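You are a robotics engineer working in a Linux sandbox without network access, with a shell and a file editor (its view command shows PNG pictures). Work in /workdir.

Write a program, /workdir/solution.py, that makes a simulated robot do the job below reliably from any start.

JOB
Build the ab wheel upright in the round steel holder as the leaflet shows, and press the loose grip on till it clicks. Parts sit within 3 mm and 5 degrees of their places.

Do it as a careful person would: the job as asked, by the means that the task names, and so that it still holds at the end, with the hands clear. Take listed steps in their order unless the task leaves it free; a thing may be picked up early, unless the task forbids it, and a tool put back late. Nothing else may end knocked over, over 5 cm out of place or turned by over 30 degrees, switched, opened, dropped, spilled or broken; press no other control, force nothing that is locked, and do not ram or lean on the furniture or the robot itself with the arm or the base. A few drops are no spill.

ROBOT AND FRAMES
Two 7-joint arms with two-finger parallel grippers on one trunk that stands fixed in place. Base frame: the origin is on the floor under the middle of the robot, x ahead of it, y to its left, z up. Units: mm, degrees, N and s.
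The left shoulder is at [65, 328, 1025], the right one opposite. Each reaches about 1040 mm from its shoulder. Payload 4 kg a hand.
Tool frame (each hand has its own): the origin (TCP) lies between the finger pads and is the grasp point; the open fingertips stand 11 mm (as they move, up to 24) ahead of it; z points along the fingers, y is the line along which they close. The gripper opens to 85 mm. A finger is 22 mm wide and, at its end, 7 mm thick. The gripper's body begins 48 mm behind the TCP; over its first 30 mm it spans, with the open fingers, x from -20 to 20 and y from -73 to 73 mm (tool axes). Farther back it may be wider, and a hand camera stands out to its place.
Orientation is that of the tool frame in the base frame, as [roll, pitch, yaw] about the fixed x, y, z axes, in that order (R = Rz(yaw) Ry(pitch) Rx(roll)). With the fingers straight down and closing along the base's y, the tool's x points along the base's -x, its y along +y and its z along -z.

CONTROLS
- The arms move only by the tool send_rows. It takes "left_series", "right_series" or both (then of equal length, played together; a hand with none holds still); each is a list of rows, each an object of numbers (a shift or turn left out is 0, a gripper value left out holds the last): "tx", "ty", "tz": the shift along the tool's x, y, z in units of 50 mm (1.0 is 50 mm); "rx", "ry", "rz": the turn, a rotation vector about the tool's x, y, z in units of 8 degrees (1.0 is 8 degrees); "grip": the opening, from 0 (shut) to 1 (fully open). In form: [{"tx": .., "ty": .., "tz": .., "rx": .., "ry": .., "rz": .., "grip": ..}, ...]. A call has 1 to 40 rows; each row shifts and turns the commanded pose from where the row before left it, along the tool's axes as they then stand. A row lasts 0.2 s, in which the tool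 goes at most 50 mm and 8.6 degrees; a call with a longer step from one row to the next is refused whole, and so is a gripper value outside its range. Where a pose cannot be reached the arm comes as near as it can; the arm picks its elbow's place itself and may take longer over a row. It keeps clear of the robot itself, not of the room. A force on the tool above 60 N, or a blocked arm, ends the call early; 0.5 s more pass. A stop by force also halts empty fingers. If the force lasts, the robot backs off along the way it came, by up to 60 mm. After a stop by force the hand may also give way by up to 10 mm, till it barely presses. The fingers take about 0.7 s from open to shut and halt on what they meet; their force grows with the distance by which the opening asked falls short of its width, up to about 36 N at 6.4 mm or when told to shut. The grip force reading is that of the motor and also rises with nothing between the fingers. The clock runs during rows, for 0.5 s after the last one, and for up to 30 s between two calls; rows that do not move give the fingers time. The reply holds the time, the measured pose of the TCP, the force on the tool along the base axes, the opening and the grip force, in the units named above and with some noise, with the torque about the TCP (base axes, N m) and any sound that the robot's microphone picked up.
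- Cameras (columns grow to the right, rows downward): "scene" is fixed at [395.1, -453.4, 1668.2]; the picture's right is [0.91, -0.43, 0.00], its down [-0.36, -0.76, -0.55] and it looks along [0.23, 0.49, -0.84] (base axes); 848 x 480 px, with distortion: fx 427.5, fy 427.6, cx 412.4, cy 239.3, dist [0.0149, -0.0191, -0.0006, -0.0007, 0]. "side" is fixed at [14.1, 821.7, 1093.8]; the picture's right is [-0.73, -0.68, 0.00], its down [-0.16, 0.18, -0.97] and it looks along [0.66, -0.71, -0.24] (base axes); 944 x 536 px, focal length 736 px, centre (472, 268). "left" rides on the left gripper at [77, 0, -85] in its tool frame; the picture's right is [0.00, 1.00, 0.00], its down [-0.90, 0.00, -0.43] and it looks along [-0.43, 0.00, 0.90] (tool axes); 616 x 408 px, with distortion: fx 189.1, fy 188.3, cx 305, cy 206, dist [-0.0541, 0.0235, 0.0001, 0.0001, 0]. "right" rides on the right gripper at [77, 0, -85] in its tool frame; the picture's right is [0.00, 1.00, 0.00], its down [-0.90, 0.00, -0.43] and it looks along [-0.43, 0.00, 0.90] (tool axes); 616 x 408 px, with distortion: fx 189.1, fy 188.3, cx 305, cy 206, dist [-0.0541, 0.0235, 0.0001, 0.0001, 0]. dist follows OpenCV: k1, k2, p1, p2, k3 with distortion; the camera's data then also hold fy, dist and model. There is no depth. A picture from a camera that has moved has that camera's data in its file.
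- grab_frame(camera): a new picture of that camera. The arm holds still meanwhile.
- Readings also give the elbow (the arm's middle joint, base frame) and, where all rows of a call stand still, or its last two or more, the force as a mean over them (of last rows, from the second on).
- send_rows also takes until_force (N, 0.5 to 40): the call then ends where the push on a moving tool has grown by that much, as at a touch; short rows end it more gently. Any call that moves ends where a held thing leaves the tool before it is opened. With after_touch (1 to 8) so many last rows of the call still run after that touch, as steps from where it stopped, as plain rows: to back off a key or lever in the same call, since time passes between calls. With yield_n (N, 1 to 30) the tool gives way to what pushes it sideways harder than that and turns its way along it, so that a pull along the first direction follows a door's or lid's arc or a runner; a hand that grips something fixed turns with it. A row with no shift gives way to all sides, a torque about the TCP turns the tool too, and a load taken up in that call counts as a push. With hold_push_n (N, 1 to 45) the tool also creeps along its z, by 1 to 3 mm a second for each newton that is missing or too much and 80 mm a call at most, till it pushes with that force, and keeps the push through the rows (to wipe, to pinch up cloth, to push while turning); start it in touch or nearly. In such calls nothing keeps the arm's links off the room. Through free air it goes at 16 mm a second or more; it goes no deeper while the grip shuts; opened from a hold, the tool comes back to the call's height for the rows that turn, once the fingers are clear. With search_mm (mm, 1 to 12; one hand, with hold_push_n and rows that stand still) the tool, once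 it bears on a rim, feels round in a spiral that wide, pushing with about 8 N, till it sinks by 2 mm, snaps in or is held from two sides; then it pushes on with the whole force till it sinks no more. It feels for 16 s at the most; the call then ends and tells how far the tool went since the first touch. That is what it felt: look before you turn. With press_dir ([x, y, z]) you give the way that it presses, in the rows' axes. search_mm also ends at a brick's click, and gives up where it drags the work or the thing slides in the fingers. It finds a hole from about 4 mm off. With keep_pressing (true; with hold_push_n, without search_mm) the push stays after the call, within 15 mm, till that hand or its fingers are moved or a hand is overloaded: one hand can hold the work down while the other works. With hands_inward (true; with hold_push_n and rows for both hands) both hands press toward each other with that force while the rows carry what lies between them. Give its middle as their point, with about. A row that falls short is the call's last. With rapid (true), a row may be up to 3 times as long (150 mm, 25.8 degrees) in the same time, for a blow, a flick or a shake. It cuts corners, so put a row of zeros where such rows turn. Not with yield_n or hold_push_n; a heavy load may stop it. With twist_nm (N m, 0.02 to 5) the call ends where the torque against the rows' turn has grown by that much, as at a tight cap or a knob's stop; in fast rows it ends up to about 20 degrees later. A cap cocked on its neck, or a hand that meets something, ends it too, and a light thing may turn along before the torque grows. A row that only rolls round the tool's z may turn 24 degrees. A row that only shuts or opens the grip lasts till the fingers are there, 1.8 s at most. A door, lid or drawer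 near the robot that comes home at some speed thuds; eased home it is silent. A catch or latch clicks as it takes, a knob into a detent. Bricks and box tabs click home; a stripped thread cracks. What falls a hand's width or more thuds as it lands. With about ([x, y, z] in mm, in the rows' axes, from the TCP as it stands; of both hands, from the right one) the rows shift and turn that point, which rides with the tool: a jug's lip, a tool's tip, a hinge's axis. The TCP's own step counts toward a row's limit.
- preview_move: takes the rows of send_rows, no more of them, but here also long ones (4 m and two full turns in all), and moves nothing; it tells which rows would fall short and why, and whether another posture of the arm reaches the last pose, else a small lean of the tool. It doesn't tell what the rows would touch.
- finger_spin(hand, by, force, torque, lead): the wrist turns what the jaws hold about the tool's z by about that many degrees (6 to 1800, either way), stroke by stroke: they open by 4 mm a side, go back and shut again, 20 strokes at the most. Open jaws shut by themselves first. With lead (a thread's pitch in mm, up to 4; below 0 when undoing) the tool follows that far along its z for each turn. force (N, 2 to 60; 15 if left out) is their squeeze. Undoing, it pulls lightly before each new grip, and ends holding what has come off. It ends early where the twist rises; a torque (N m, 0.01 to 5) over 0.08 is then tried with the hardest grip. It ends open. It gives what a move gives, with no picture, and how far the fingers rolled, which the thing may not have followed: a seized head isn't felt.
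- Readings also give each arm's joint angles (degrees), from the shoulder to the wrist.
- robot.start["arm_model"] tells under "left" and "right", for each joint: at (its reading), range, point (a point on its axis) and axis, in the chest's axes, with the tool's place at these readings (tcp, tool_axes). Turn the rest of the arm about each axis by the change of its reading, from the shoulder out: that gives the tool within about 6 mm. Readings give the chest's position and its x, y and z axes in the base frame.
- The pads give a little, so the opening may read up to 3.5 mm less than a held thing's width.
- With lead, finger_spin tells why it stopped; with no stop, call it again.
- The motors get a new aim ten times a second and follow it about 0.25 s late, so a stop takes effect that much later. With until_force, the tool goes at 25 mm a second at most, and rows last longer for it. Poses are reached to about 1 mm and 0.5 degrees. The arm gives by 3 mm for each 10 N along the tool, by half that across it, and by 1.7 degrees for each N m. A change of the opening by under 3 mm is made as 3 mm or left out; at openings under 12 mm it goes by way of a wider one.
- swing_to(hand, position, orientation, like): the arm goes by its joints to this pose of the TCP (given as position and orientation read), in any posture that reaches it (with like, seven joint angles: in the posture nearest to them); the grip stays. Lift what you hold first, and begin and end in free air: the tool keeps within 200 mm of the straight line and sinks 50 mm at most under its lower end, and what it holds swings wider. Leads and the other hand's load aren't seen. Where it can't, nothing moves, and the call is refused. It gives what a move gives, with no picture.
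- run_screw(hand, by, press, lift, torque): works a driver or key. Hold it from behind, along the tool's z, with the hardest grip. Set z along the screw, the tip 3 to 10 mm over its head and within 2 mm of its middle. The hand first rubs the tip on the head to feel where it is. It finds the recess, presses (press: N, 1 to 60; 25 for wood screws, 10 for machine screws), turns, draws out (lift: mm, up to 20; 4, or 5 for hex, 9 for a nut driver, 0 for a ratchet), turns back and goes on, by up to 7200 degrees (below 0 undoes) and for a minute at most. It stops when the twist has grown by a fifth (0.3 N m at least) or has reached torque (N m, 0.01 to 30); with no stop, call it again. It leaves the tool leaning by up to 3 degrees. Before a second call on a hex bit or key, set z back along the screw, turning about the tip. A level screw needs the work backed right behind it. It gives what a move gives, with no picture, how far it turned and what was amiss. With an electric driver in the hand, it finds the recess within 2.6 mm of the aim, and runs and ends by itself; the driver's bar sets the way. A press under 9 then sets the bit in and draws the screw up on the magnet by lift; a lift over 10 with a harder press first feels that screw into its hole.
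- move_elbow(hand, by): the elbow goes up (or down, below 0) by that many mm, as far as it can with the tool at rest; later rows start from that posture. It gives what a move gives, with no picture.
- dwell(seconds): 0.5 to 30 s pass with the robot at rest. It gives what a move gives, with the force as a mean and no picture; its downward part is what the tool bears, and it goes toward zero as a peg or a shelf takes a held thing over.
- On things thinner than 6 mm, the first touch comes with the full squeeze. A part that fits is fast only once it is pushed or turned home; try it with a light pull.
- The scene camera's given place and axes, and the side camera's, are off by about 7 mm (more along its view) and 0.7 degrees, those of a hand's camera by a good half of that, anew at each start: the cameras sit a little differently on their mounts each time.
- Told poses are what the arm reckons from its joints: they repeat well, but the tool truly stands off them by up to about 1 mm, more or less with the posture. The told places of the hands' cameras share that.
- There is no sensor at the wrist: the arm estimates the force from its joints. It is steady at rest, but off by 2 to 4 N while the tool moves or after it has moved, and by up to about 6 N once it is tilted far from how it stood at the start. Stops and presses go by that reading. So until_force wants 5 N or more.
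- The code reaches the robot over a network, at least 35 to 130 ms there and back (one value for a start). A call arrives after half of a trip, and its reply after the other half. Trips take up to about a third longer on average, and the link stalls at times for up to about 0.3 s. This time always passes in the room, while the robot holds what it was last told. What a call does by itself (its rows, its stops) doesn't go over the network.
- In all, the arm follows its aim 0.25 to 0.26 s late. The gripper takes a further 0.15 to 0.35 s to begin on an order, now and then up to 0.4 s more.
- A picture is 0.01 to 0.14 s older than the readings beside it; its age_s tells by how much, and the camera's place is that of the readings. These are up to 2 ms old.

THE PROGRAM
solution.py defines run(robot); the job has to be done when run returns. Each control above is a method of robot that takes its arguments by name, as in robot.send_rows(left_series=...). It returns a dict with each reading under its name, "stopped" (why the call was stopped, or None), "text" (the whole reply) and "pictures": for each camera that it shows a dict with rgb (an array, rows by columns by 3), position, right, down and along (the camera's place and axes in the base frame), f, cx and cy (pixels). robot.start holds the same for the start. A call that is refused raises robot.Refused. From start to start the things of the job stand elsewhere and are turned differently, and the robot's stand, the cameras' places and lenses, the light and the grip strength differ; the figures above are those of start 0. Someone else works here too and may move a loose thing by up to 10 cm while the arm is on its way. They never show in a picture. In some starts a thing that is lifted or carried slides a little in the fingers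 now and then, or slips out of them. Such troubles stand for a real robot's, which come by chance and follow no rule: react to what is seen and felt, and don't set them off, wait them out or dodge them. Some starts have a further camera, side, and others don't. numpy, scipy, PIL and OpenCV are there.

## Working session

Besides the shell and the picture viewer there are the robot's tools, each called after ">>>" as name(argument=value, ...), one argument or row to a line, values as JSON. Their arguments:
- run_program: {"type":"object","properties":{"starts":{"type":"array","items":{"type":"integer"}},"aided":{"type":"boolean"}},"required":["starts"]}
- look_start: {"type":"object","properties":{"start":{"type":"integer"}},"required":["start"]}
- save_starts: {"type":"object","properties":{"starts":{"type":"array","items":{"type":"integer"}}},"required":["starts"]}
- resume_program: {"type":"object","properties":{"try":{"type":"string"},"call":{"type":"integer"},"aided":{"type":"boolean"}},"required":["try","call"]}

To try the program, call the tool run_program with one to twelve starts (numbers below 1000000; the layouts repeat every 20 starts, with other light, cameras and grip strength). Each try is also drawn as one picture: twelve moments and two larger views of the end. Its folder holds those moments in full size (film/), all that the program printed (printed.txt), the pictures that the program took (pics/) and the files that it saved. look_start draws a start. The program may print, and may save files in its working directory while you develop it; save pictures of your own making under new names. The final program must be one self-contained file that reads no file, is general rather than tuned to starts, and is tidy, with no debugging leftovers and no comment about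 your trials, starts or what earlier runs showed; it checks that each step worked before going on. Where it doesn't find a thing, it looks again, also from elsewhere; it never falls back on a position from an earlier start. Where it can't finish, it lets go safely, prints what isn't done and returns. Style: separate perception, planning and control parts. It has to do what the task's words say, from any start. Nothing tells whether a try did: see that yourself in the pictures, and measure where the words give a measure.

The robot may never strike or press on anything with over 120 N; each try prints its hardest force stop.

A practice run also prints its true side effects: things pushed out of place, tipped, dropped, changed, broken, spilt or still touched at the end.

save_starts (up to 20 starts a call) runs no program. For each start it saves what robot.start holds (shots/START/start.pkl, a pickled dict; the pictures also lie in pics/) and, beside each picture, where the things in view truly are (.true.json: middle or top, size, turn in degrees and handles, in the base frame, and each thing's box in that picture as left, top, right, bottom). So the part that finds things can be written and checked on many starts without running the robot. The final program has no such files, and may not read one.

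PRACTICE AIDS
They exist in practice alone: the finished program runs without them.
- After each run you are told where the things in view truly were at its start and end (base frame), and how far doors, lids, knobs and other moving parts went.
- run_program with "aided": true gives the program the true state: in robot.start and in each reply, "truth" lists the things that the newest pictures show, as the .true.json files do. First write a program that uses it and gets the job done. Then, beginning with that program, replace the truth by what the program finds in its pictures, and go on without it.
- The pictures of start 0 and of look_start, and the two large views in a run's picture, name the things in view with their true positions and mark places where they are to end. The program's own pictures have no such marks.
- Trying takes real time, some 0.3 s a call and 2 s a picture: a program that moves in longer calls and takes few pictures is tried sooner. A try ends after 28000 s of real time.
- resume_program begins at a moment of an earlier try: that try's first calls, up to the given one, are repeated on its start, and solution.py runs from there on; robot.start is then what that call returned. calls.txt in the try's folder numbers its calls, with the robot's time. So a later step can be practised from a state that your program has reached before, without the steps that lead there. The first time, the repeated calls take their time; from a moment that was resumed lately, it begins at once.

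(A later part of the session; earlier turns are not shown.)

>>> run_program(
  starts=[1006,1007,1008,1009,1010,1011,1012,1013,1014,1015,1016,1017],
)

```text
start 1006: the program ran to its end; ended at 360 s after 288 calls; force stops 0; side effects: none; picture: runs/018_start1006/film.png
truly, at the start (base frame, mm): steel axle holder middle [453.0, -40.0, 791.0], turned -94.0 degrees; ab wheel axle middle [555.0, 232.0, 789.0], turned -1.0 degrees; collar middle [470.0, 330.0, 771.0], turned -91.0 degrees; spoked wheel middle [430.0, 194.0, 777.0], turned -91.0 degrees; spacer middle [390.0, 329.0, 771.0], turned -91.0 degrees; spoked wheel middle [435.0, -277.0, 777.0], turned -94.0 degrees; collar middle [464.0, -416.0, 771.0], turned -94.0 degrees; loose foam grip middle [385.0, -411.0, 814.0], turned -94.0 degrees; right ab wheel parts tray middle [470.0, -324.0, 772.0], turned -94.0 degrees; left ab wheel parts tray middle [469.0, 234.0, 774.0], turned -91.0 degrees; ab wheel leaflet middle [817.0, -178.0, 893.0], turned -89.0 degrees
truly, at the end (base frame, mm): steel axle holder middle [453.0, -40.0, 791.0], turned -94.0 degrees; ab wheel axle middle [454.0, -40.0, 895.0], turned -84.0 degrees; collar middle [454.0, -40.0, 882.0], turned -96.0 degrees; spoked wheel middle [454.0, -40.0, 902.0], turned -65.0 degrees; spacer middle [454.0, -39.0, 922.0], turned -85.0 degrees; spoked wheel middle [453.0, -40.0, 942.0], turned -125.0 degrees; collar middle [454.0, -40.0, 962.0], turned -89.0 degrees; loose foam grip middle [454.0, -40.0, 1020.0], turned -99.0 degrees; right ab wheel parts tray middle [470.0, -324.0, 772.0], turned -94.0 degrees; left ab wheel parts tray middle [469.0, 234.0, 774.0], turned -91.0 degrees
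truly, parts that move: table box left latch turns from 0 (shut) to 150 (open) degrees: 148 at the start, 148 to 148 on the way, 148 at the end
axle: in its place
collar: in its place
wheel: in its place
spacer: in its place
wheel: in its place
collar: in its place
loose grip: in its place
The ab wheel is built.

start 1007: the program ran to its end; ended at 348 s after 291 calls; force stops 0; side effects: none; picture: runs/018_start1007/film.png
truly, at the start (base frame, mm): steel axle holder middle [463.0, -20.0, 791.0], turned 71.0 degrees; ab wheel axle middle [561.0, 224.0, 789.0], turned -3.0 degrees; collar middle [479.0, 325.0, 771.0], turned -93.0 degrees; spoked wheel middle [434.0, 191.0, 777.0], turned -93.0 degrees; spacer middle [399.0, 327.0, 771.0], turned -93.0 degrees; spoked wheel middle [424.0, -275.0, 777.0], turned -94.0 degrees; collar middle [451.0, -414.0, 771.0], turned -94.0 degrees; loose foam grip middle [372.0, -408.0, 814.0], turned -94.0 degrees; left ab wheel parts tray middle [474.0, 229.0, 774.0], turned -93.0 degrees; right ab wheel parts tray middle [459.0, -323.0, 772.0], turned -94.0 degrees; ab wheel leaflet middle [759.0, -93.0, 893.0], turned -85.0 degrees
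truly, at the end (base frame, mm): steel axle holder middle [463.0, -20.0, 791.0], turned 71.0 degrees; ab wheel axle middle [463.0, -20.0, 895.0], turned -83.0 degrees; collar middle [463.0, -19.0, 882.0], turned -111.0 degrees; spoked wheel middle [463.0, -19.0, 902.0], turned -65.0 degrees; spacer middle [463.0, -19.0, 922.0], turned -80.0 degrees; spoked wheel middle [462.0, -19.0, 942.0], turned -125.0 degrees; collar middle [462.0, -19.0, 962.0], turned -89.0 degrees; loose foam grip middle [463.0, -19.0, 1020.0], turned -100.0 degrees; right ab wheel parts tray middle [459.0, -323.0, 772.0], turned -94.0 degrees; left ab wheel parts tray middle [474.0, 229.0, 774.0], turned -93.0 degrees
truly, parts that move: table box left latch turns from 0 (shut) to 150 (open) degrees: 148 at the start, 148 to 148 on the way, 148 at the end
axle: in its place
collar: in its place
wheel: in its place
spacer: in its place
wheel: in its place
collar: in its place
loose grip: in its place
The ab wheel is built.

start 1008: the program ran to its end; ended at 351 s after 286 calls; force stops 0; side effects: none; picture: runs/018_start1008/film.png
truly, at the start (base frame, mm): steel axle holder middle [652.0, -63.0, 791.0], turned -123.0 degrees; ab wheel axle middle [702.0, 234.0, 789.0], turned 0.0 degrees; collar middle [615.0, 331.0, 771.0], turned -90.0 degrees; spoked wheel middle [577.0, 195.0, 777.0], turned -90.0 degrees; spacer middle [535.0, 329.0, 771.0], turned -90.0 degrees; spoked wheel middle [571.0, -275.0, 777.0], turned -89.0 degrees; collar middle [611.0, -412.0, 771.0], turned -89.0 degrees; loose foam grip middle [531.0, -413.0, 814.0], turned -89.0 degrees; left ab wheel parts tray middle [615.0, 235.0, 774.0], turned -90.0 degrees; right ab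 wheel parts tray middle [609.0, -320.0, 772.0], turned -89.0 degrees
truly, at the end (base frame, mm): steel axle holder middle [652.0, -63.0, 791.0], turned -123.0 degrees; ab wheel axle middle [652.0, -63.0, 895.0], turned -63.0 degrees; collar middle [652.0, -63.0, 882.0], turned -97.0 degrees; spoked wheel middle [652.0, -63.0, 902.0], turned -65.0 degrees; spacer middle [652.0, -62.0, 922.0], turned -98.0 degrees; spoked wheel middle [652.0, -63.0, 942.0], turned -124.0 degrees; collar middle [652.0, -63.0, 962.0], turned -106.0 degrees; loose foam grip middle [652.0, -63.0, 1020.0], turned -82.0 degrees; right ab wheel parts tray middle [609.0, -320.0, 772.0], turned -89.0 degrees; left ab wheel parts tray middle [615.0, 235.0, 774.0], turned -90.0 degrees
truly, parts that move: table box left latch turns from 0 (shut) to 150 (open) degrees: 148 at the start, 148 to 148 on the way, 148 at the end
axle: in its place
collar: in its place
wheel: in its place
spacer: in its place
wheel: in its place
collar: in its place
loose grip: in its place
The ab wheel is built.

start 1009: the program ran to its end; ended at 369 s after 293 calls; force stops 0; side effects: none; picture: runs/018_start1009/film.png
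truly, at the start (base frame, mm): steel axle holder middle [599.0, 58.0, 791.0], turned 98.0 degrees; ab wheel axle middle [652.0, 334.0, 789.0], turned 0.0 degrees; collar middle [565.0, 431.0, 771.0], turned -90.0 degrees; spoked wheel middle [527.0, 295.0, 777.0], turned -90.0 degrees; spacer middle [485.0, 429.0, 771.0], turned -90.0 degrees; spoked wheel middle [527.0, -170.0, 777.0], turned -90.0 degrees; collar middle [565.0, -307.0, 771.0], turned -90.0 degrees; loose foam grip middle [485.0, -307.0, 814.0], turned -90.0 degrees; left ab wheel parts tray middle [565.0, 335.0, 774.0], turned -90.0 degrees; right ab wheel parts tray middle [565.0, -215.0, 772.0], turned -90.0 degrees
truly, at the end (base frame, mm): steel axle holder middle [599.0, 58.0, 791.0], turned 98.0 degrees; ab wheel axle middle [599.0, 58.0, 895.0], turned -63.0 degrees; collar middle [599.0, 58.0, 882.0], turned -85.0 degrees; spoked wheel middle [599.0, 58.0, 902.0], turned -64.0 degrees; spacer middle [599.0, 57.0, 922.0], turned -97.0 degrees; spoked wheel middle [599.0, 58.0, 942.0], turned -124.0 degrees; collar middle [599.0, 58.0, 962.0], turned -106.0 degrees; loose foam grip middle [599.0, 58.0, 1020.0], turned -95.0 degrees; left ab wheel parts tray middle [565.0, 335.0, 774.0], turned -90.0 degrees; right ab wheel parts tray middle [565.0, -215.0, 772.0], turned -90.0 degrees
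truly, parts that move: table box left latch turns from 0 (shut) to 150 (open) degrees: 148 at the start, 148 to 148 on the way, 148 at the end
axle: in its place
collar: in its place
wheel: in its place
spacer: in its place
wheel: in its place
collar: in its place
loose grip: in its place
The ab wheel is built.

start 1010: the program ran to its end; ended at 361 s after 294 calls; force stops 0; side effects: none; picture: runs/018_start1010/film.png
truly, at the start (base frame, mm): steel axle holder middle [424.0, -35.0, 791.0], turned -179.0 degrees; ab wheel axle middle [557.0, 236.0, 789.0], turned 1.0 degrees; collar middle [468.0, 331.0, 771.0], turned -89.0 degrees; spoked wheel middle [433.0, 194.0, 777.0], turned -89.0 degrees; spacer middle [388.0, 327.0, 771.0], turned -89.0 degrees; spoked wheel middle [457.0, -268.0, 777.0], turned 99.0 degrees; collar middle [489.0, -404.0, 771.0], turned -78.0 degrees; loose foam grip middle [411.0, -421.0, 814.0], turned -78.0 degrees; left ab wheel parts tray middle [470.0, 235.0, 774.0], turned -89.0 degrees; right ab wheel parts tray middle [470.0, -314.0, 772.0], turned -78.0 degrees
truly, at the end (base frame, mm): steel axle holder middle [424.0, -35.0, 791.0], turned -179.0 degrees; ab wheel axle middle [424.0, -35.0, 895.0], turned -85.0 degrees; collar middle [423.0, -35.0, 882.0], turned -101.0 degrees; spoked wheel middle [424.0, -35.0, 902.0], turned -65.0 degrees; spacer middle [424.0, -35.0, 922.0], turned -88.0 degrees; spoked wheel middle [424.0, -35.0, 942.0], turned 55.0 degrees; collar middle [424.0, -35.0, 962.0], turned -84.0 degrees; loose foam grip middle [424.0, -35.0, 1020.0], turned -73.0 degrees; right ab wheel parts tray middle [470.0, -314.0, 772.0], turned -78.0 degrees; left ab wheel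 parts tray middle [470.0, 235.0, 774.0], turned -89.0 degrees
truly, parts that move: table box left latch turns from 0 (shut) to 150 (open) degrees: 148 at the start, 148 to 148 on the way, 148 at the end
axle: in its place
collar: in its place
wheel: in its place
spacer: in its place
wheel: in its place
collar: in its place
loose grip: in its place
The ab wheel is built.

start 1011: the program ran to its end; ended at 354 s after 284 calls; force stops 0; side effects: none; picture: runs/018_start1011/film.png
truly, at the start (base frame, mm): steel axle holder middle [447.0, -34.0, 791.0], turned -58.0 degrees; ab wheel axle middle [502.0, 234.0, 789.0], turned 0.0 degrees; collar middle [415.0, 331.0, 771.0], turned -90.0 degrees; spoked wheel middle [377.0, 195.0, 777.0], turned -90.0 degrees; spacer middle [335.0, 329.0, 771.0], turned -90.0 degrees; spoked wheel middle [377.0, -266.0, 777.0], turned -92.0 degrees; collar middle [411.0, -404.0, 771.0], turned -92.0 degrees; loose foam grip middle [331.0, -402.0, 814.0], turned -92.0 degrees; left ab wheel parts tray middle [415.0, 235.0, 774.0], turned -90.0 degrees; right ab wheel parts tray middle [414.0, -312.0, 772.0], turned -92.0 degrees; ab wheel leaflet middle [732.0, -142.0, 893.0], turned -110.0 degrees; tee shirt middle [836.0, 260.0, 782.0], its own corners (two of the hem, then the upper outer ends) [[1091.0, 145.0, 763.0], [1091.0, 308.0, 769.0], [746.0, 355.0, 795.0], [735.0, 153.0, 806.0]], the middle of its top edge [615.0, 264.0, 768.0], 34% lying open
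truly, at the end (base frame, mm): steel axle holder middle [447.0, -34.0, 791.0], turned -58.0 degrees; ab wheel axle middle [447.0, -34.0, 895.0], turned -83.0 degrees; collar middle [447.0, -34.0, 882.0], turned -100.0 degrees; spoked wheel middle [448.0, -34.0, 902.0], turned -5.0 degrees; spacer middle [448.0, -34.0, 922.0], turned -74.0 degrees; spoked wheel middle [448.0, -34.0, 942.0], turned -124.0 degrees; collar middle [447.0, -34.0, 962.0], turned -98.0 degrees; loose foam grip middle [447.0, -34.0, 1020.0], turned -91.0 degrees; right ab wheel parts tray middle [414.0, -312.0, 772.0], turned -92.0 degrees; left ab wheel parts tray middle [415.0, 235.0, 774.0], turned -90.0 degrees; ab wheel leaflet middle [732.0, -142.0, 893.0], turned -110.0 degrees
truly, parts that move: table box left latch turns from 0 (shut) to 150 (open) degrees: 148 at the start, 148 to 148 on the way, 148 at the end
axle: in its place
collar: in its place
wheel: in its place
spacer: in its place
wheel: in its place
collar: in its place
loose grip: in its place
The ab wheel is built.

start 1012: the program ran to its end; ended at 365 s after 289 calls; force stops 0; side effects: none; picture: runs/018_start1012/film.png
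truly, at the start (base frame, mm): steel axle holder middle [611.0, -90.0, 791.0], turned -66.0 degrees; ab wheel axle middle [706.0, 173.0, 789.0], turned -6.0 degrees; collar middle [630.0, 278.0, 771.0], turned -96.0 degrees; spoked wheel middle [578.0, 147.0, 777.0], turned -96.0 degrees; spacer middle [550.0, 284.0, 771.0], turned -96.0 degrees; spoked wheel middle [574.0, -316.0, 777.0], turned -93.0 degrees; collar middle [604.0, -455.0, 771.0], turned -93.0 degrees; loose foam grip middle [525.0, -451.0, 814.0], turned -93.0 degrees; left ab wheel parts tray middle [620.0, 182.0, 774.0], turned -96.0 degrees; right ab wheel parts tray middle [610.0, -363.0, 772.0], turned -93.0 degrees
truly, at the end (base frame, mm): steel axle holder middle [611.0, -90.0, 791.0], turned -66.0 degrees; ab wheel axle middle [611.0, -90.0, 895.0], turned -59.0 degrees; collar middle [611.0, -91.0, 882.0], turned -100.0 degrees; spoked wheel middle [611.0, -91.0, 902.0], turned -124.0 degrees; spacer middle [611.0, -91.0, 922.0], turned -91.0 degrees; spoked wheel middle [611.0, -91.0, 942.0], turned -124.0 degrees; collar middle [611.0, -90.0, 962.0], turned -99.0 degrees; loose foam grip middle [611.0, -91.0, 1020.0], turned -88.0 degrees; right ab wheel parts tray middle [610.0, -363.0, 772.0], turned -93.0 degrees; left ab wheel parts tray middle [620.0, 182.0, 774.0], turned -96.0 degrees
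truly, parts that move: table box left latch turns from 0 (shut) to 150 (open) degrees: 148 at the start, 148 to 148 on the way, 148 at the end
axle: in its place
collar: in its place
wheel: in its place
spacer: in its place
wheel: in its place
collar: in its place
loose grip: in its place
The ab wheel is built.

start 1013: the program ran to its end; ended at 366 s after 294 calls; force stops 0; side effects: none; picture: runs/018_start1013/film.png
truly, at the start (base frame, mm): steel axle holder middle [551.0, 81.0, 791.0], turned 120.0 degrees; ab wheel axle middle [652.0, 334.0, 789.0], turned 0.0 degrees; collar middle [565.0, 431.0, 771.0], turned -90.0 degrees; spoked wheel middle [527.0, 295.0, 777.0], turned -90.0 degrees; spacer middle [485.0, 429.0, 771.0], turned -90.0 degrees; spoked wheel middle [527.0, -170.0, 777.0], turned -90.0 degrees; collar middle [565.0, -307.0, 771.0], turned -90.0 degrees; loose foam grip middle [485.0, -307.0, 814.0], turned -90.0 degrees; left ab wheel parts tray middle [565.0, 335.0, 774.0], turned -90.0 degrees; right ab wheel parts tray middle [565.0, -215.0, 772.0], turned -90.0 degrees
truly, at the end (base frame, mm): steel axle holder middle [551.0, 81.0, 791.0], turned 120.0 degrees; ab wheel axle middle [552.0, 81.0, 895.0], turned -66.0 degrees; collar middle [552.0, 81.0, 882.0], turned -85.0 degrees; spoked wheel middle [552.0, 81.0, 902.0], turned -65.0 degrees; spacer middle [552.0, 81.0, 922.0], turned -97.0 degrees; spoked wheel middle [551.0, 81.0, 942.0], turned -125.0 degrees; collar middle [551.0, 81.0, 962.0], turned -107.0 degrees; loose foam grip middle [552.0, 81.0, 1020.0], turned -95.0 degrees; left ab wheel parts tray middle [565.0, 335.0, 774.0], turned -90.0 degrees; right ab wheel parts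 tray middle [565.0, -215.0, 772.0], turned -90.0 degrees
truly, parts that move: table box left latch turns from 0 (shut) to 150 (open) degrees: 148 at the start, 148 to 148 on the way, 148 at the end
axle: in its place
collar: in its place
wheel: in its place
spacer: in its place
wheel: in its place
collar: in its place
loose grip: in its place
The ab wheel is built.

start 1014: the program ran to its end; ended at 367 s after 295 calls; force stops 0; side effects: none; picture: runs/018_start1014/film.png
truly, at the start (base frame, mm): steel axle holder middle [517.0, 9.0, 791.0], turned -45.0 degrees; ab wheel axle middle [552.0, 284.0, 789.0], turned 0.0 degrees; collar middle [465.0, 381.0, 771.0], turned -90.0 degrees; spoked wheel middle [427.0, 245.0, 777.0], turned -90.0 degrees; spacer middle [385.0, 379.0, 771.0], turned -90.0 degrees; spoked wheel middle [420.0, -218.0, 777.0], turned -87.0 degrees; collar middle [464.0, -353.0, 771.0], turned -87.0 degrees; loose foam grip middle [384.0, -357.0, 814.0], turned -87.0 degrees; left ab wheel parts tray middle [465.0, 285.0, 774.0], turned -90.0 degrees; right ab wheel parts tray middle [460.0, -261.0, 772.0], turned -87.0 degrees; ab wheel leaflet middle [788.0, -83.0, 893.0], turned -99.0 degrees
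truly, at the end (base frame, mm): steel axle holder middle [517.0, 9.0, 791.0], turned -45.0 degrees; ab wheel axle middle [517.0, 9.0, 895.0], turned -72.0 degrees; collar middle [517.0, 9.0, 882.0], turned -96.0 degrees; spoked wheel middle [516.0, 9.0, 902.0], turned -65.0 degrees; spacer middle [517.0, 9.0, 922.0], turned -85.0 degrees; spoked wheel middle [516.0, 9.0, 942.0], turned -125.0 degrees; collar middle [517.0, 9.0, 962.0], turned -103.0 degrees; loose foam grip middle [517.0, 9.0, 1020.0], turned -102.0 degrees; right ab wheel parts tray middle [460.0, -261.0, 772.0], turned -87.0 degrees; left ab wheel parts tray middle [465.0, 285.0, 774.0], turned -90.0 degrees
truly, parts that move: table box left latch turns from 0 (shut) to 150 (open) degrees: 148 at the start, 148 to 148 on the way, 148 at the end
axle: in its place
collar: in its place
wheel: in its place
spacer: in its place
wheel: in its place
collar: in its place
loose grip: in its place
The ab wheel is built.

start 1015: the program ran to its end; ended at 362 s after 292 calls; force stops 0; side effects: none; picture: runs/018_start1015/film.png
truly, at the start (base frame, mm): steel axle holder middle [549.0, 29.0, 791.0], turned 143.0 degrees; ab wheel axle middle [602.0, 284.0, 789.0], turned 0.0 degrees; collar middle [515.0, 381.0, 771.0], turned -90.0 degrees; spoked wheel middle [477.0, 245.0, 777.0], turned -90.0 degrees; spacer middle [435.0, 379.0, 771.0], turned -90.0 degrees; spoked wheel middle [519.0, -218.0, 777.0], turned 105.0 degrees; collar middle [510.0, -358.0, 771.0], turned -89.0 degrees; loose foam grip middle [430.0, -359.0, 814.0], turned -89.0 degrees; right ab wheel parts tray middle [509.0, -266.0, 772.0], turned -89.0 degrees; left ab wheel parts tray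 middle [515.0, 285.0, 774.0], turned -90.0 degrees; ab wheel leaflet middle [824.0, -67.0, 893.0], turned -84.0 degrees
truly, at the end (base frame, mm): steel axle holder middle [549.0, 29.0, 791.0], turned 143.0 degrees; ab wheel axle middle [550.0, 29.0, 895.0], turned -67.0 degrees; collar middle [550.0, 29.0, 882.0], turned -97.0 degrees; spoked wheel middle [549.0, 29.0, 902.0], turned -66.0 degrees; spacer middle [550.0, 29.0, 922.0], turned -96.0 degrees; spoked wheel middle [550.0, 29.0, 942.0], turned 55.0 degrees; collar middle [549.0, 29.0, 962.0], turned -105.0 degrees; loose foam grip middle [550.0, 29.0, 1020.0], turned -94.0 degrees; right ab wheel parts tray middle [509.0, -266.0, 772.0], turned -89.0 degrees; left ab wheel parts tray middle [515.0, 285.0, 774.0], turned -90.0 degrees
truly, parts that move: table box left latch turns from 0 (shut) to 150 (open) degrees: 148 at the start, 148 to 148 on the way, 148 at the end
axle: in its place
collar: in its place
wheel: in its place
spacer: in its place
wheel: in its place
collar: in its place
loose grip: in its place
The ab wheel is built.

start 1016: the program ran to its end; ended at 369 s after 287 calls; force stops 0; side effects: none; picture: runs/018_start1016/film.png
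truly, at the start (base frame, mm): steel axle holder middle [463.0, -7.0, 791.0], turned -122.0 degrees; ab wheel axle middle [552.0, 284.0, 789.0], turned 0.0 degrees; collar middle [465.0, 381.0, 771.0], turned -90.0 degrees; spoked wheel middle [427.0, 245.0, 777.0], turned -90.0 degrees; spacer middle [385.0, 379.0, 771.0], turned -90.0 degrees; spoked wheel middle [430.0, -224.0, 777.0], turned -93.0 degrees; collar middle [460.0, -363.0, 771.0], turned -93.0 degrees; loose foam grip middle [380.0, -359.0, 814.0], turned -93.0 degrees; left ab wheel parts tray middle [465.0, 285.0, 774.0], turned -90.0 degrees; right ab wheel parts tray middle [465.0, -272.0, 772.0], turned -93.0 degrees; ab wheel leaflet middle [823.0, -59.0, 893.0], turned -109.0 degrees
truly, at the end (base frame, mm): steel axle holder middle [463.0, -7.0, 791.0], turned -122.0 degrees; ab wheel axle middle [464.0, -6.0, 895.0], turned -83.0 degrees; collar middle [464.0, -7.0, 882.0], turned -112.0 degrees; spoked wheel middle [464.0, -6.0, 902.0], turned -65.0 degrees; spacer middle [464.0, -6.0, 922.0], turned -95.0 degrees; spoked wheel middle [463.0, -6.0, 942.0], turned -124.0 degrees; collar middle [463.0, -7.0, 962.0], turned -94.0 degrees; loose foam grip middle [464.0, -6.0, 1020.0], turned -109.0 degrees; right ab wheel parts tray middle [465.0, -272.0, 772.0], turned -93.0 degrees; left ab wheel parts tray middle [465.0, 285.0, 774.0], turned -90.0 degrees
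truly, parts that move: table box left latch turns from 0 (shut) to 150 (open) degrees: 148 at the start, 148 to 148 on the way, 148 at the end
axle: in its place
collar: in its place
wheel: in its place
spacer: in its place
wheel: in its place
collar: in its place
loose grip: in its place
The ab wheel is built.

start 1017: the program ran to its end; ended at 383 s after 294 calls; force stops 0; side effects: none; picture: runs/018_start1017/film.png
truly, at the start (base frame, mm): steel axle holder middle [484.0, -40.0, 791.0], turned 118.0 degrees; ab wheel axle middle [601.0, 235.0, 789.0], turned 0.0 degrees; collar middle [515.0, 331.0, 771.0], turned -90.0 degrees; spoked wheel middle [477.0, 195.0, 777.0], turned -90.0 degrees; spacer middle [435.0, 329.0, 771.0], turned -90.0 degrees; spoked wheel middle [477.0, -268.0, 777.0], turned -85.0 degrees; collar middle [528.0, -401.0, 771.0], turned -85.0 degrees; loose foam grip middle [448.0, -409.0, 814.0], turned -85.0 degrees; left ab wheel parts tray middle [515.0, 235.0, 774.0], turned -90.0 degrees; right ab wheel parts tray middle [519.0, -310.0, 772.0], turned -85.0 degrees
truly, at the end (base frame, mm): steel axle holder middle [484.0, -40.0, 791.0], turned 118.0 degrees; ab wheel axle middle [484.0, -40.0, 895.0], turned -77.0 degrees; collar middle [484.0, -40.0, 882.0], turned -92.0 degrees; spoked wheel middle [484.0, -40.0, 902.0], turned -65.0 degrees; spacer middle [484.0, -40.0, 922.0], turned -86.0 degrees; spoked wheel middle [484.0, -40.0, 942.0], turned -124.0 degrees; collar middle [484.0, -40.0, 962.0], turned -93.0 degrees; loose foam grip middle [484.0, -40.0, 1020.0], turned -80.0 degrees; right ab wheel parts tray middle [520.0, -310.0, 772.0], turned -85.0 degrees; left ab wheel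 parts tray middle [515.0, 235.0, 774.0], turned -90.0 degrees
truly, parts that move: table box left latch turns from 0 (shut) to 150 (open) degrees: 148 at the start, 148 to 148 on the way, 148 at the end
axle: in its place
collar: in its place
wheel: in its place
spacer: in its place
wheel: in its place
collar: in its place
loose grip: in its place
The ab wheel is built.
```

>>> run_program(
  starts=[2018,2019,2020,2021,2022,2023,2024,2025,31337,50411,77702,123456],
)

```text
start 2018: the program ran to its end; ended at 356 s after 289 calls; force stops 0; side effects: none; picture: runs/019_start2018/film.png
truly, at the start (base frame, mm): steel axle holder middle [614.0, -115.0, 791.0], turned 100.0 degrees; ab wheel axle middle [658.0, 165.0, 789.0], turned -7.0 degrees; collar middle [584.0, 271.0, 771.0], turned -97.0 degrees; spoked wheel middle [530.0, 141.0, 777.0], turned -97.0 degrees; spacer middle [504.0, 279.0, 771.0], turned -97.0 degrees; spoked wheel middle [523.0, -317.0, 777.0], turned -87.0 degrees; collar middle [568.0, -452.0, 771.0], turned -87.0 degrees; loose foam grip middle [489.0, -456.0, 814.0], turned -87.0 degrees; left ab wheel parts tray middle [572.0, 176.0, 774.0], turned -97.0 degrees; right ab wheel parts tray middle [564.0, -360.0, 772.0], turned -87.0 degrees
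truly, at the end (base frame, mm): steel axle holder middle [614.0, -115.0, 791.0], turned 100.0 degrees; ab wheel axle middle [614.0, -115.0, 895.0], turned -62.0 degrees; collar middle [614.0, -114.0, 882.0], turned -94.0 degrees; spoked wheel middle [614.0, -115.0, 902.0], turned -65.0 degrees; spacer middle [614.0, -114.0, 922.0], turned -92.0 degrees; spoked wheel middle [614.0, -115.0, 942.0], turned -125.0 degrees; collar middle [614.0, -114.0, 962.0], turned -104.0 degrees; loose foam grip middle [614.0, -115.0, 1020.0], turned -82.0 degrees; right ab wheel parts tray middle [564.0, -360.0, 772.0], turned -87.0 degrees; left ab wheel parts tray middle [572.0, 176.0, 774.0], turned -97.0 degrees
truly, parts that move: table box left latch turns from 0 (shut) to 150 (open) degrees: 148 at the start, 148 to 148 on the way, 148 at the end
axle: in its place
collar: in its place
wheel: in its place
spacer: in its place
wheel: in its place
collar: in its place
loose grip: in its place
The ab wheel is built.

start 2019: the program ran to its end; ended at 356 s after 281 calls; force stops 0; side effects: none; picture: runs/019_start2019/film.png
truly, at the start (base frame, mm): steel axle holder middle [523.0, 29.0, 791.0], turned -76.0 degrees; ab wheel axle middle [604.0, 326.0, 789.0], turned -1.0 degrees; collar middle [519.0, 424.0, 771.0], turned -91.0 degrees; spoked wheel middle [478.0, 289.0, 777.0], turned -91.0 degrees; spacer middle [439.0, 424.0, 771.0], turned -91.0 degrees; spoked wheel middle [476.0, -174.0, 777.0], turned -93.0 degrees; collar middle [508.0, -313.0, 771.0], turned -93.0 degrees; loose foam grip middle [428.0, -309.0, 814.0], turned -93.0 degrees; left ab wheel parts tray middle [517.0, 328.0, 774.0], turned -91.0 degrees; right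 ab wheel parts tray middle [512.0, -221.0, 772.0], turned -93.0 degrees; ab wheel leaflet middle [813.0, -2.0, 893.0], turned -80.0 degrees
truly, at the end (base frame, mm): steel axle holder middle [523.0, 29.0, 791.0], turned -76.0 degrees; ab wheel axle middle [523.0, 30.0, 895.0], turned -66.0 degrees; collar middle [523.0, 30.0, 882.0], turned -95.0 degrees; spoked wheel middle [523.0, 29.0, 902.0], turned -64.0 degrees; spacer middle [523.0, 29.0, 922.0], turned -97.0 degrees; spoked wheel middle [523.0, 29.0, 942.0], turned -124.0 degrees; collar middle [523.0, 30.0, 962.0], turned -109.0 degrees; loose foam grip middle [523.0, 29.0, 1020.0], turned -108.0 degrees; right ab wheel parts tray middle [512.0, -221.0, 772.0], turned -93.0 degrees; left ab wheel parts tray middle [517.0, 328.0, 774.0], turned -91.0 degrees
truly, parts that move: table box left latch turns from 0 (shut) to 150 (open) degrees: 148 at the start, 148 to 148 on the way, 148 at the end
axle: in its place
collar: in its place
wheel: in its place
spacer: in its place
wheel: in its place
collar: in its place
loose grip: in its place
The ab wheel is built.

start 2020: the program ran to its end; ended at 361 s after 298 calls; force stops 0; side effects: none; picture: runs/019_start2020/film.png
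truly, at the start (base frame, mm): steel axle holder middle [584.0, 102.0, 791.0], turned -100.0 degrees; ab wheel axle middle [652.0, 384.0, 789.0], turned 0.0 degrees; collar middle [565.0, 481.0, 771.0], turned -90.0 degrees; spoked wheel middle [527.0, 345.0, 777.0], turned -90.0 degrees; spacer middle [485.0, 479.0, 771.0], turned -90.0 degrees; spoked wheel middle [533.0, -116.0, 777.0], turned -90.0 degrees; collar middle [571.0, -253.0, 771.0], turned -90.0 degrees; loose foam grip middle [491.0, -253.0, 814.0], turned -90.0 degrees; left ab wheel parts tray middle [565.0, 385.0, 774.0], turned -90.0 degrees; right ab wheel parts tray middle [571.0, -161.0, 772.0], turned -90.0 degrees
truly, at the end (base frame, mm): steel axle holder middle [584.0, 102.0, 791.0], turned -100.0 degrees; ab wheel axle middle [584.0, 102.0, 895.0], turned -64.0 degrees; collar middle [584.0, 102.0, 882.0], turned -82.0 degrees; spoked wheel middle [584.0, 102.0, 902.0], turned -65.0 degrees; spacer middle [584.0, 102.0, 922.0], turned -86.0 degrees; spoked wheel middle [583.0, 102.0, 942.0], turned -126.0 degrees; collar middle [584.0, 102.0, 962.0], turned -111.0 degrees; loose foam grip middle [584.0, 102.0, 1020.0], turned -95.0 degrees; left ab wheel parts tray middle [565.0, 385.0, 774.0], turned -90.0 degrees; right ab wheel parts tray middle [571.0, -161.0, 772.0], turned -90.0 degrees
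truly, parts that move: table box left latch turns from 0 (shut) to 150 (open) degrees: 148 at the start, 148 to 148 on the way, 148 at the end
axle: in its place
collar: in its place
wheel: in its place
spacer: in its place
wheel: in its place
collar: in its place
loose grip: in its place
The ab wheel is built.

start 2021: the program ran to its end; ended at 383 s after 300 calls; force stops 0; side effects: none; picture: runs/019_start2021/film.png
truly, at the start (base frame, mm): steel axle holder middle [585.0, 54.0, 791.0], turned -55.0 degrees; ab wheel axle middle [702.0, 334.0, 789.0], turned 0.0 degrees; collar middle [615.0, 431.0, 771.0], turned -90.0 degrees; spoked wheel middle [577.0, 295.0, 777.0], turned -90.0 degrees; spacer middle [535.0, 429.0, 771.0], turned -90.0 degrees; spoked wheel middle [577.0, -170.0, 777.0], turned -90.0 degrees; collar middle [615.0, -307.0, 771.0], turned -90.0 degrees; loose foam grip middle [535.0, -307.0, 814.0], turned -90.0 degrees; left ab wheel parts tray middle [615.0, 335.0, 774.0], turned -90.0 degrees; right ab wheel parts tray middle [615.0, -215.0, 772.0], turned -90.0 degrees
truly, at the end (base frame, mm): steel axle holder middle [585.0, 54.0, 791.0], turned -55.0 degrees; ab wheel axle middle [585.0, 54.0, 895.0], turned -54.0 degrees; collar middle [585.0, 54.0, 882.0], turned -96.0 degrees; spoked wheel middle [585.0, 55.0, 902.0], turned -65.0 degrees; spacer middle [586.0, 55.0, 922.0], turned -85.0 degrees; spoked wheel middle [585.0, 55.0, 942.0], turned -124.0 degrees; collar middle [586.0, 54.0, 962.0], turned -116.0 degrees; loose foam grip middle [585.0, 54.0, 1020.0], turned -85.0 degrees; left ab wheel parts tray middle [615.0, 335.0, 774.0], turned -90.0 degrees; right ab wheel parts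 tray middle [615.0, -215.0, 772.0], turned -90.0 degrees
truly, parts that move: table box left latch turns from 0 (shut) to 150 (open) degrees: 148 at the start, 148 to 148 on the way, 148 at the end
axle: in its place
collar: in its place
wheel: in its place
spacer: in its place
wheel: in its place
collar: in its place
loose grip: in its place
The ab wheel is built.

start 2022: the program ran to its end; ended at 354 s after 286 calls; force stops 0; side effects: none; picture: runs/019_start2022/film.png
truly, at the start (base frame, mm): steel axle holder middle [657.0, -13.0, 791.0], turned 111.0 degrees; ab wheel axle middle [702.0, 234.0, 789.0], turned 0.0 degrees; collar middle [615.0, 331.0, 771.0], turned -90.0 degrees; spoked wheel middle [577.0, 195.0, 777.0], turned -90.0 degrees; spacer middle [535.0, 329.0, 771.0], turned -90.0 degrees; spoked wheel middle [583.0, -274.0, 777.0], turned -99.0 degrees; collar middle [599.0, -415.0, 771.0], turned -99.0 degrees; loose foam grip middle [520.0, -402.0, 814.0], turned -99.0 degrees; left ab wheel parts tray middle [615.0, 235.0, 774.0], turned -90.0 degrees; right ab wheel parts tray middle [613.0, -324.0, 772.0], turned -99.0 degrees
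truly, at the end (base frame, mm): steel axle holder middle [657.0, -13.0, 791.0], turned 111.0 degrees; ab wheel axle middle [657.0, -13.0, 895.0], turned -62.0 degrees; collar middle [657.0, -12.0, 882.0], turned -98.0 degrees; spoked wheel middle [658.0, -13.0, 902.0], turned -65.0 degrees; spacer middle [657.0, -13.0, 922.0], turned -100.0 degrees; spoked wheel middle [657.0, -13.0, 942.0], turned -125.0 degrees; collar middle [657.0, -13.0, 962.0], turned -114.0 degrees; loose foam grip middle [657.0, -13.0, 1020.0], turned -89.0 degrees; right ab wheel parts tray middle [613.0, -324.0, 772.0], turned -99.0 degrees; left ab wheel parts tray middle [615.0, 235.0, 774.0], turned -90.0 degrees
truly, parts that move: table box left latch turns from 0 (shut) to 150 (open) degrees: 148 at the start, 148 to 148 on the way, 148 at the end
axle: in its place
collar: in its place
wheel: in its place
spacer: in its place
wheel: in its place
collar: in its place
loose grip: in its place
The ab wheel is built.

start 2023: the program ran to its end; ended at 363 s after 283 calls; force stops 0; side effects: none; picture: runs/019_start2023/film.png
truly, at the start (base frame, mm): steel axle holder middle [466.0, -90.0, 791.0], turned -136.0 degrees; ab wheel axle middle [551.0, 180.0, 789.0], turned -2.0 degrees; collar middle [469.0, 279.0, 771.0], turned -92.0 degrees; spoked wheel middle [425.0, 145.0, 777.0], turned -92.0 degrees; spacer middle [389.0, 280.0, 771.0], turned -92.0 degrees; spoked wheel middle [428.0, -320.0, 777.0], turned -93.0 degrees; collar middle [460.0, -458.0, 771.0], turned -93.0 degrees; loose foam grip middle [380.0, -455.0, 814.0], turned -93.0 degrees; left ab wheel parts tray middle [465.0, 184.0, 774.0], turned -92.0 degrees; right ab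 wheel parts tray middle [464.0, -367.0, 772.0], turned -93.0 degrees
truly, at the end (base frame, mm): steel axle holder middle [466.0, -90.0, 791.0], turned -136.0 degrees; ab wheel axle middle [466.0, -91.0, 895.0], turned -79.0 degrees; collar middle [466.0, -90.0, 882.0], turned -93.0 degrees; spoked wheel middle [466.0, -91.0, 902.0], turned -65.0 degrees; spacer middle [466.0, -91.0, 922.0], turned -65.0 degrees; spoked wheel middle [466.0, -90.0, 942.0], turned -125.0 degrees; collar middle [466.0, -91.0, 962.0], turned -88.0 degrees; loose foam grip middle [466.0, -91.0, 1020.0], turned -97.0 degrees; right ab wheel parts tray middle [464.0, -367.0, 772.0], turned -93.0 degrees; left ab wheel parts tray middle [465.0, 183.0, 774.0], turned -92.0 degrees
truly, parts that move: table box left latch turns from 0 (shut) to 150 (open) degrees: 148 at the start, 148 to 148 on the way, 148 at the end
axle: in its place
collar: in its place
wheel: in its place
spacer: in its place
wheel: in its place
collar: in its place
loose grip: in its place
The ab wheel is built.

start 2024: the program ran to its end; ended at 369 s after 296 calls; force stops 0; side effects: none; picture: runs/019_start2024/film.png
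truly, at the start (base frame, mm): steel axle holder middle [502.0, 25.0, 791.0], turned 180.0 degrees; ab wheel axle middle [602.0, 334.0, 789.0], turned 0.0 degrees; collar middle [515.0, 431.0, 771.0], turned -90.0 degrees; spoked wheel middle [477.0, 295.0, 777.0], turned -90.0 degrees; spacer middle [435.0, 429.0, 771.0], turned -90.0 degrees; spoked wheel middle [483.0, -167.0, 777.0], turned -93.0 degrees; collar middle [514.0, -306.0, 771.0], turned -93.0 degrees; loose foam grip middle [434.0, -302.0, 814.0], turned -93.0 degrees; left ab wheel parts tray middle [515.0, 335.0, 774.0], turned -90.0 degrees; right ab wheel parts tray middle [518.0, -214.0, 772.0], turned -93.0 degrees
truly, at the end (base frame, mm): steel axle holder middle [502.0, 25.0, 791.0], turned 180.0 degrees; ab wheel axle middle [503.0, 25.0, 895.0], turned -72.0 degrees; collar middle [502.0, 25.0, 882.0], turned -91.0 degrees; spoked wheel middle [502.0, 26.0, 902.0], turned -65.0 degrees; spacer middle [503.0, 25.0, 922.0], turned -85.0 degrees; spoked wheel middle [502.0, 25.0, 942.0], turned -124.0 degrees; collar middle [502.0, 26.0, 962.0], turned -98.0 degrees; loose foam grip middle [503.0, 25.0, 1020.0], turned -108.0 degrees; left ab wheel parts tray middle [515.0, 335.0, 774.0], turned -90.0 degrees; right ab wheel parts tray middle [519.0, -214.0, 772.0], turned -93.0 degrees
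truly, parts that move: table box left latch turns from 0 (shut) to 150 (open) degrees: 148 at the start, 148 to 148 on the way, 148 at the end
axle: in its place
collar: in its place
wheel: in its place
spacer: in its place
wheel: in its place
collar: in its place
loose grip: in its place
The ab wheel is built.

start 2025: the program ran to its end; ended at 364 s after 290 calls; force stops 0; side effects: none; picture: runs/019_start2025/film.png
truly, at the start (base frame, mm): steel axle holder middle [433.0, 30.0, 791.0], turned 110.0 degrees; ab wheel axle middle [564.0, 271.0, 789.0], turned -2.0 degrees; collar middle [482.0, 371.0, 771.0], turned -92.0 degrees; spoked wheel middle [438.0, 237.0, 777.0], turned -92.0 degrees; spacer middle [402.0, 373.0, 771.0], turned -92.0 degrees; spoked wheel middle [428.0, -225.0, 777.0], turned -93.0 degrees; collar middle [459.0, -364.0, 771.0], turned -93.0 degrees; loose foam grip middle [379.0, -360.0, 814.0], turned -93.0 degrees; left ab wheel parts tray middle [478.0, 275.0, 774.0], turned -92.0 degrees; right ab wheel parts tray middle [463.0, -272.0, 772.0], turned -93.0 degrees; ab wheel leaflet middle [792.0, -122.0, 893.0], turned -101.0 degrees
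truly, at the end (base frame, mm): steel axle holder middle [433.0, 30.0, 791.0], turned 110.0 degrees; ab wheel axle middle [434.0, 30.0, 895.0], turned -89.0 degrees; collar middle [434.0, 30.0, 882.0], turned -120.0 degrees; spoked wheel middle [434.0, 30.0, 902.0], turned -70.0 degrees; spacer middle [434.0, 30.0, 922.0], turned -106.0 degrees; spoked wheel middle [433.0, 30.0, 942.0], turned -130.0 degrees; collar middle [433.0, 30.0, 962.0], turned -106.0 degrees; loose foam grip middle [434.0, 30.0, 1020.0], turned -108.0 degrees; right ab wheel parts tray middle [463.0, -272.0, 772.0], turned -93.0 degrees; left ab wheel parts tray middle [478.0, 275.0, 774.0], turned -92.0 degrees
truly, parts that move: table box left latch turns from 0 (shut) to 150 (open) degrees: 148 at the start, 148 to 148 on the way, 148 at the end
axle: in its place
collar: in its place
wheel: in its place
spacer: in its place
wheel: in its place
collar: in its place
loose grip: in its place
The ab wheel is built.

start 31337: the program ran to its end; ended at 357 s after 292 calls; force stops 0; side effects: none; picture: runs/019_start31337/film.png
truly, at the start (base frame, mm): steel axle holder middle [484.0, -40.0, 791.0], turned 118.0 degrees; ab wheel axle middle [602.0, 234.0, 789.0], turned 0.0 degrees; collar middle [515.0, 331.0, 771.0], turned -90.0 degrees; spoked wheel middle [477.0, 195.0, 777.0], turned -90.0 degrees; spacer middle [435.0, 329.0, 771.0], turned -90.0 degrees; spoked wheel middle [477.0, -268.0, 777.0], turned -85.0 degrees; collar middle [528.0, -401.0, 771.0], turned -85.0 degrees; loose foam grip middle [448.0, -409.0, 814.0], turned -85.0 degrees; right ab wheel parts tray middle [519.0, -310.0, 772.0], turned -85.0 degrees; left ab wheel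 parts tray middle [515.0, 235.0, 774.0], turned -90.0 degrees; ab wheel leaflet middle [848.0, -126.0, 893.0], turned -83.0 degrees
truly, at the end (base frame, mm): steel axle holder middle [484.0, -40.0, 791.0], turned 118.0 degrees; ab wheel axle middle [485.0, -40.0, 895.0], turned -72.0 degrees; collar middle [484.0, -41.0, 882.0], turned -100.0 degrees; spoked wheel middle [485.0, -40.0, 902.0], turned -65.0 degrees; spacer middle [485.0, -40.0, 922.0], turned -85.0 degrees; spoked wheel middle [484.0, -40.0, 942.0], turned -125.0 degrees; collar middle [484.0, -40.0, 962.0], turned -96.0 degrees; loose foam grip middle [485.0, -40.0, 1020.0], turned -89.0 degrees; right ab wheel parts tray middle [519.0, -310.0, 772.0], turned -85.0 degrees; left ab wheel parts tray middle [515.0, 235.0, 774.0], turned -90.0 degrees
truly, parts that move: table box left latch turns from 0 (shut) to 150 (open) degrees: 148 at the start, 148 to 148 on the way, 148 at the end
axle: in its place
collar: in its place
wheel: in its place
spacer: in its place
wheel: in its place
collar: in its place
loose grip: in its place
The ab wheel is built.

start 50411: the program ran to its end; ended at 378 s after 298 calls; force stops 0; side effects: none; picture: runs/019_start50411/film.png
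truly, at the start (base frame, mm): steel axle holder middle [447.0, -34.0, 791.0], turned -58.0 degrees; ab wheel axle middle [502.0, 234.0, 789.0], turned 0.0 degrees; collar middle [415.0, 331.0, 771.0], turned -90.0 degrees; spoked wheel middle [377.0, 195.0, 777.0], turned -90.0 degrees; spacer middle [335.0, 329.0, 771.0], turned -90.0 degrees; spoked wheel middle [377.0, -266.0, 777.0], turned -92.0 degrees; collar middle [411.0, -404.0, 771.0], turned -92.0 degrees; loose foam grip middle [331.0, -402.0, 814.0], turned -92.0 degrees; left ab wheel parts tray middle [415.0, 235.0, 774.0], turned -90.0 degrees; right ab wheel parts tray middle [414.0, -312.0, 772.0], turned -92.0 degrees; ab wheel leaflet middle [732.0, -142.0, 893.0], turned -110.0 degrees
truly, at the end (base frame, mm): steel axle holder middle [447.0, -34.0, 791.0], turned -58.0 degrees; ab wheel axle middle [447.0, -34.0, 895.0], turned -82.0 degrees; collar middle [447.0, -33.0, 882.0], turned -100.0 degrees; spoked wheel middle [447.0, -34.0, 902.0], turned -5.0 degrees; spacer middle [447.0, -34.0, 922.0], turned -75.0 degrees; spoked wheel middle [446.0, -34.0, 942.0], turned -124.0 degrees; collar middle [447.0, -34.0, 962.0], turned -93.0 degrees; loose foam grip middle [447.0, -34.0, 1020.0], turned -95.0 degrees; right ab wheel parts tray middle [414.0, -312.0, 772.0], turned -92.0 degrees; left ab wheel parts tray middle [415.0, 235.0, 774.0], turned -90.0 degrees; ab wheel leaflet middle [732.0, -142.0, 893.0], turned -110.0 degrees
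truly, parts that move: table box left latch turns from 0 (shut) to 150 (open) degrees: 148 at the start, 148 to 148 on the way, 148 at the end
axle: in its place
collar: in its place
wheel: in its place
spacer: in its place
wheel: in its place
collar: in its place
loose grip: in its place
The ab wheel is built.

start 77702: the program ran to its end; ended at 385 s after 309 calls; force stops 0; side effects: none; picture: runs/019_start77702/film.png
truly, at the start (base frame, mm): steel axle holder middle [657.0, -13.0, 791.0], turned 111.0 degrees; ab wheel axle middle [702.0, 234.0, 789.0], turned 0.0 degrees; collar middle [615.0, 331.0, 771.0], turned -90.0 degrees; spoked wheel middle [577.0, 195.0, 777.0], turned -90.0 degrees; spacer middle [535.0, 329.0, 771.0], turned -90.0 degrees; spoked wheel middle [583.0, -274.0, 777.0], turned -99.0 degrees; collar middle [599.0, -415.0, 771.0], turned -99.0 degrees; loose foam grip middle [520.0, -402.0, 814.0], turned -99.0 degrees; left ab wheel parts tray middle [615.0, 235.0, 774.0], turned -90.0 degrees; right ab wheel parts tray middle [613.0, -324.0, 772.0], turned -99.0 degrees; ab wheel leaflet middle [925.0, -113.0, 893.0], turned -102.0 degrees
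truly, at the end (base frame, mm): steel axle holder middle [747.0, 15.0, 791.0], turned 114.0 degrees; ab wheel axle middle [747.0, 15.0, 895.0], turned -60.0 degrees; collar middle [747.0, 15.0, 882.0], turned -86.0 degrees; spoked wheel middle [747.0, 15.0, 902.0], turned -30.0 degrees; spacer middle [746.0, 15.0, 922.0], turned -101.0 degrees; spoked wheel middle [746.0, 15.0, 942.0], turned -150.0 degrees; collar middle [746.0, 15.0, 962.0], turned -111.0 degrees; loose foam grip middle [747.0, 15.0, 1020.0], turned -114.0 degrees; right ab wheel parts tray middle [613.0, -324.0, 772.0], turned -99.0 degrees; left ab wheel parts tray middle [615.0, 235.0, 774.0], turned -90.0 degrees
truly, parts that move: table box left latch turns from 0 (shut) to 150 (open) degrees: 148 at the start, 148 to 148 on the way, 148 at the end
axle: in its place
collar: in its place
wheel: in its place
spacer: in its place
wheel: in its place
collar: in its place
loose grip: in its place
The ab wheel is built.

start 123456: the program ran to its end; ended at 370 s after 288 calls; force stops 0; side effects: none; picture: runs/019_start123456/film.png
truly, at the start (base frame, mm): steel axle holder middle [463.0, -7.0, 791.0], turned -122.0 degrees; ab wheel axle middle [552.0, 284.0, 789.0], turned 0.0 degrees; collar middle [465.0, 381.0, 771.0], turned -90.0 degrees; spoked wheel middle [427.0, 245.0, 777.0], turned -90.0 degrees; spacer middle [385.0, 379.0, 771.0], turned -90.0 degrees; spoked wheel middle [430.0, -224.0, 777.0], turned -93.0 degrees; collar middle [460.0, -363.0, 771.0], turned -93.0 degrees; loose foam grip middle [380.0, -359.0, 814.0], turned -93.0 degrees; left ab wheel parts tray middle [465.0, 285.0, 774.0], turned -90.0 degrees; right ab wheel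 parts tray middle [465.0, -272.0, 772.0], turned -93.0 degrees; ab wheel leaflet middle [823.0, -59.0, 893.0], turned -109.0 degrees
truly, at the end (base frame, mm): steel axle holder middle [463.0, -7.0, 791.0], turned -122.0 degrees; ab wheel axle middle [463.0, -7.0, 895.0], turned -82.0 degrees; collar middle [463.0, -7.0, 882.0], turned -111.0 degrees; spoked wheel middle [463.0, -7.0, 902.0], turned -64.0 degrees; spacer middle [463.0, -7.0, 922.0], turned -96.0 degrees; spoked wheel middle [463.0, -7.0, 942.0], turned -125.0 degrees; collar middle [463.0, -7.0, 962.0], turned -104.0 degrees; loose foam grip middle [463.0, -7.0, 1020.0], turned -109.0 degrees; left ab wheel parts tray middle [465.0, 285.0, 774.0], turned -90.0 degrees; right ab wheel parts tray middle [466.0, -272.0, 772.0], turned -93.0 degrees
truly, parts that move: table box left latch turns from 0 (shut) to 150 (open) degrees: 148 at the start, 148 to 148 on the way, 148 at the end
axle: in its place
collar: in its place
wheel: in its place
spacer: in its place
wheel: in its place
collar: in its place
loose grip: in its place
The ab wheel is built.
```

View /workdir/runs/019_start77702/film.png

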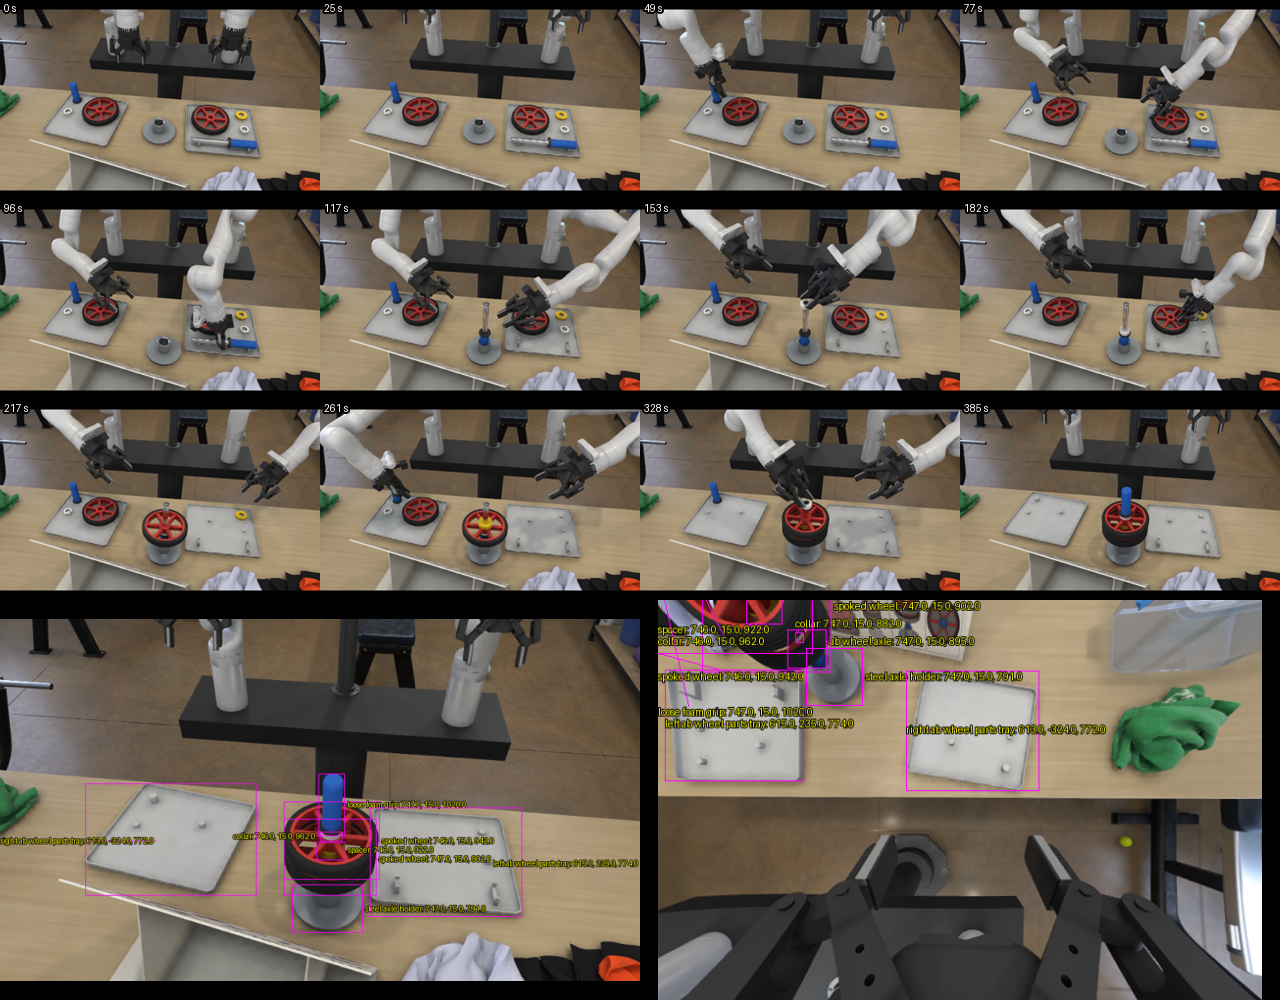

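```bash
cd /workdir; for d in runs/009* runs/01[0-7]*; do [ -f $d/debug.txt ] || continue; a=$(grep -c "INJECT" $d/debug.txt); b=$(grep -c "left the tool" $d/debug.txt); c=$(grep -c "slipped" $d/debug.txt); [ $b -gt 0 -o $c -gt $a ] && echo $d inj=$a left=$b slipped=$c; done; head -5 runs/019_start77702/calls.txt; grep -i -E "snap|thud|click" runs/019_start77702/calls.txt | head
```

```text
runs/011_start32 inj=0 left=1 slipped=1
runs/011_start39 inj=0 left=1 slipped=1
runs/013_start62 inj=3 left=1 slipped=3
runs/013_start67 inj=5 left=2 slipped=7
runs/013_start68 inj=4 left=1 slipped=5
runs/015_start77 inj=3 left=1 slipped=3
runs/016_start83 inj=1 left=1 slipped=2
runs/016_start91 inj=3 left=1 slipped=3
1 8.7 s swing_to
2 17.1 s swing_to
3 17.2 s preview_move
4 18.2 s send_rows
5 18.2 s preview_move
```

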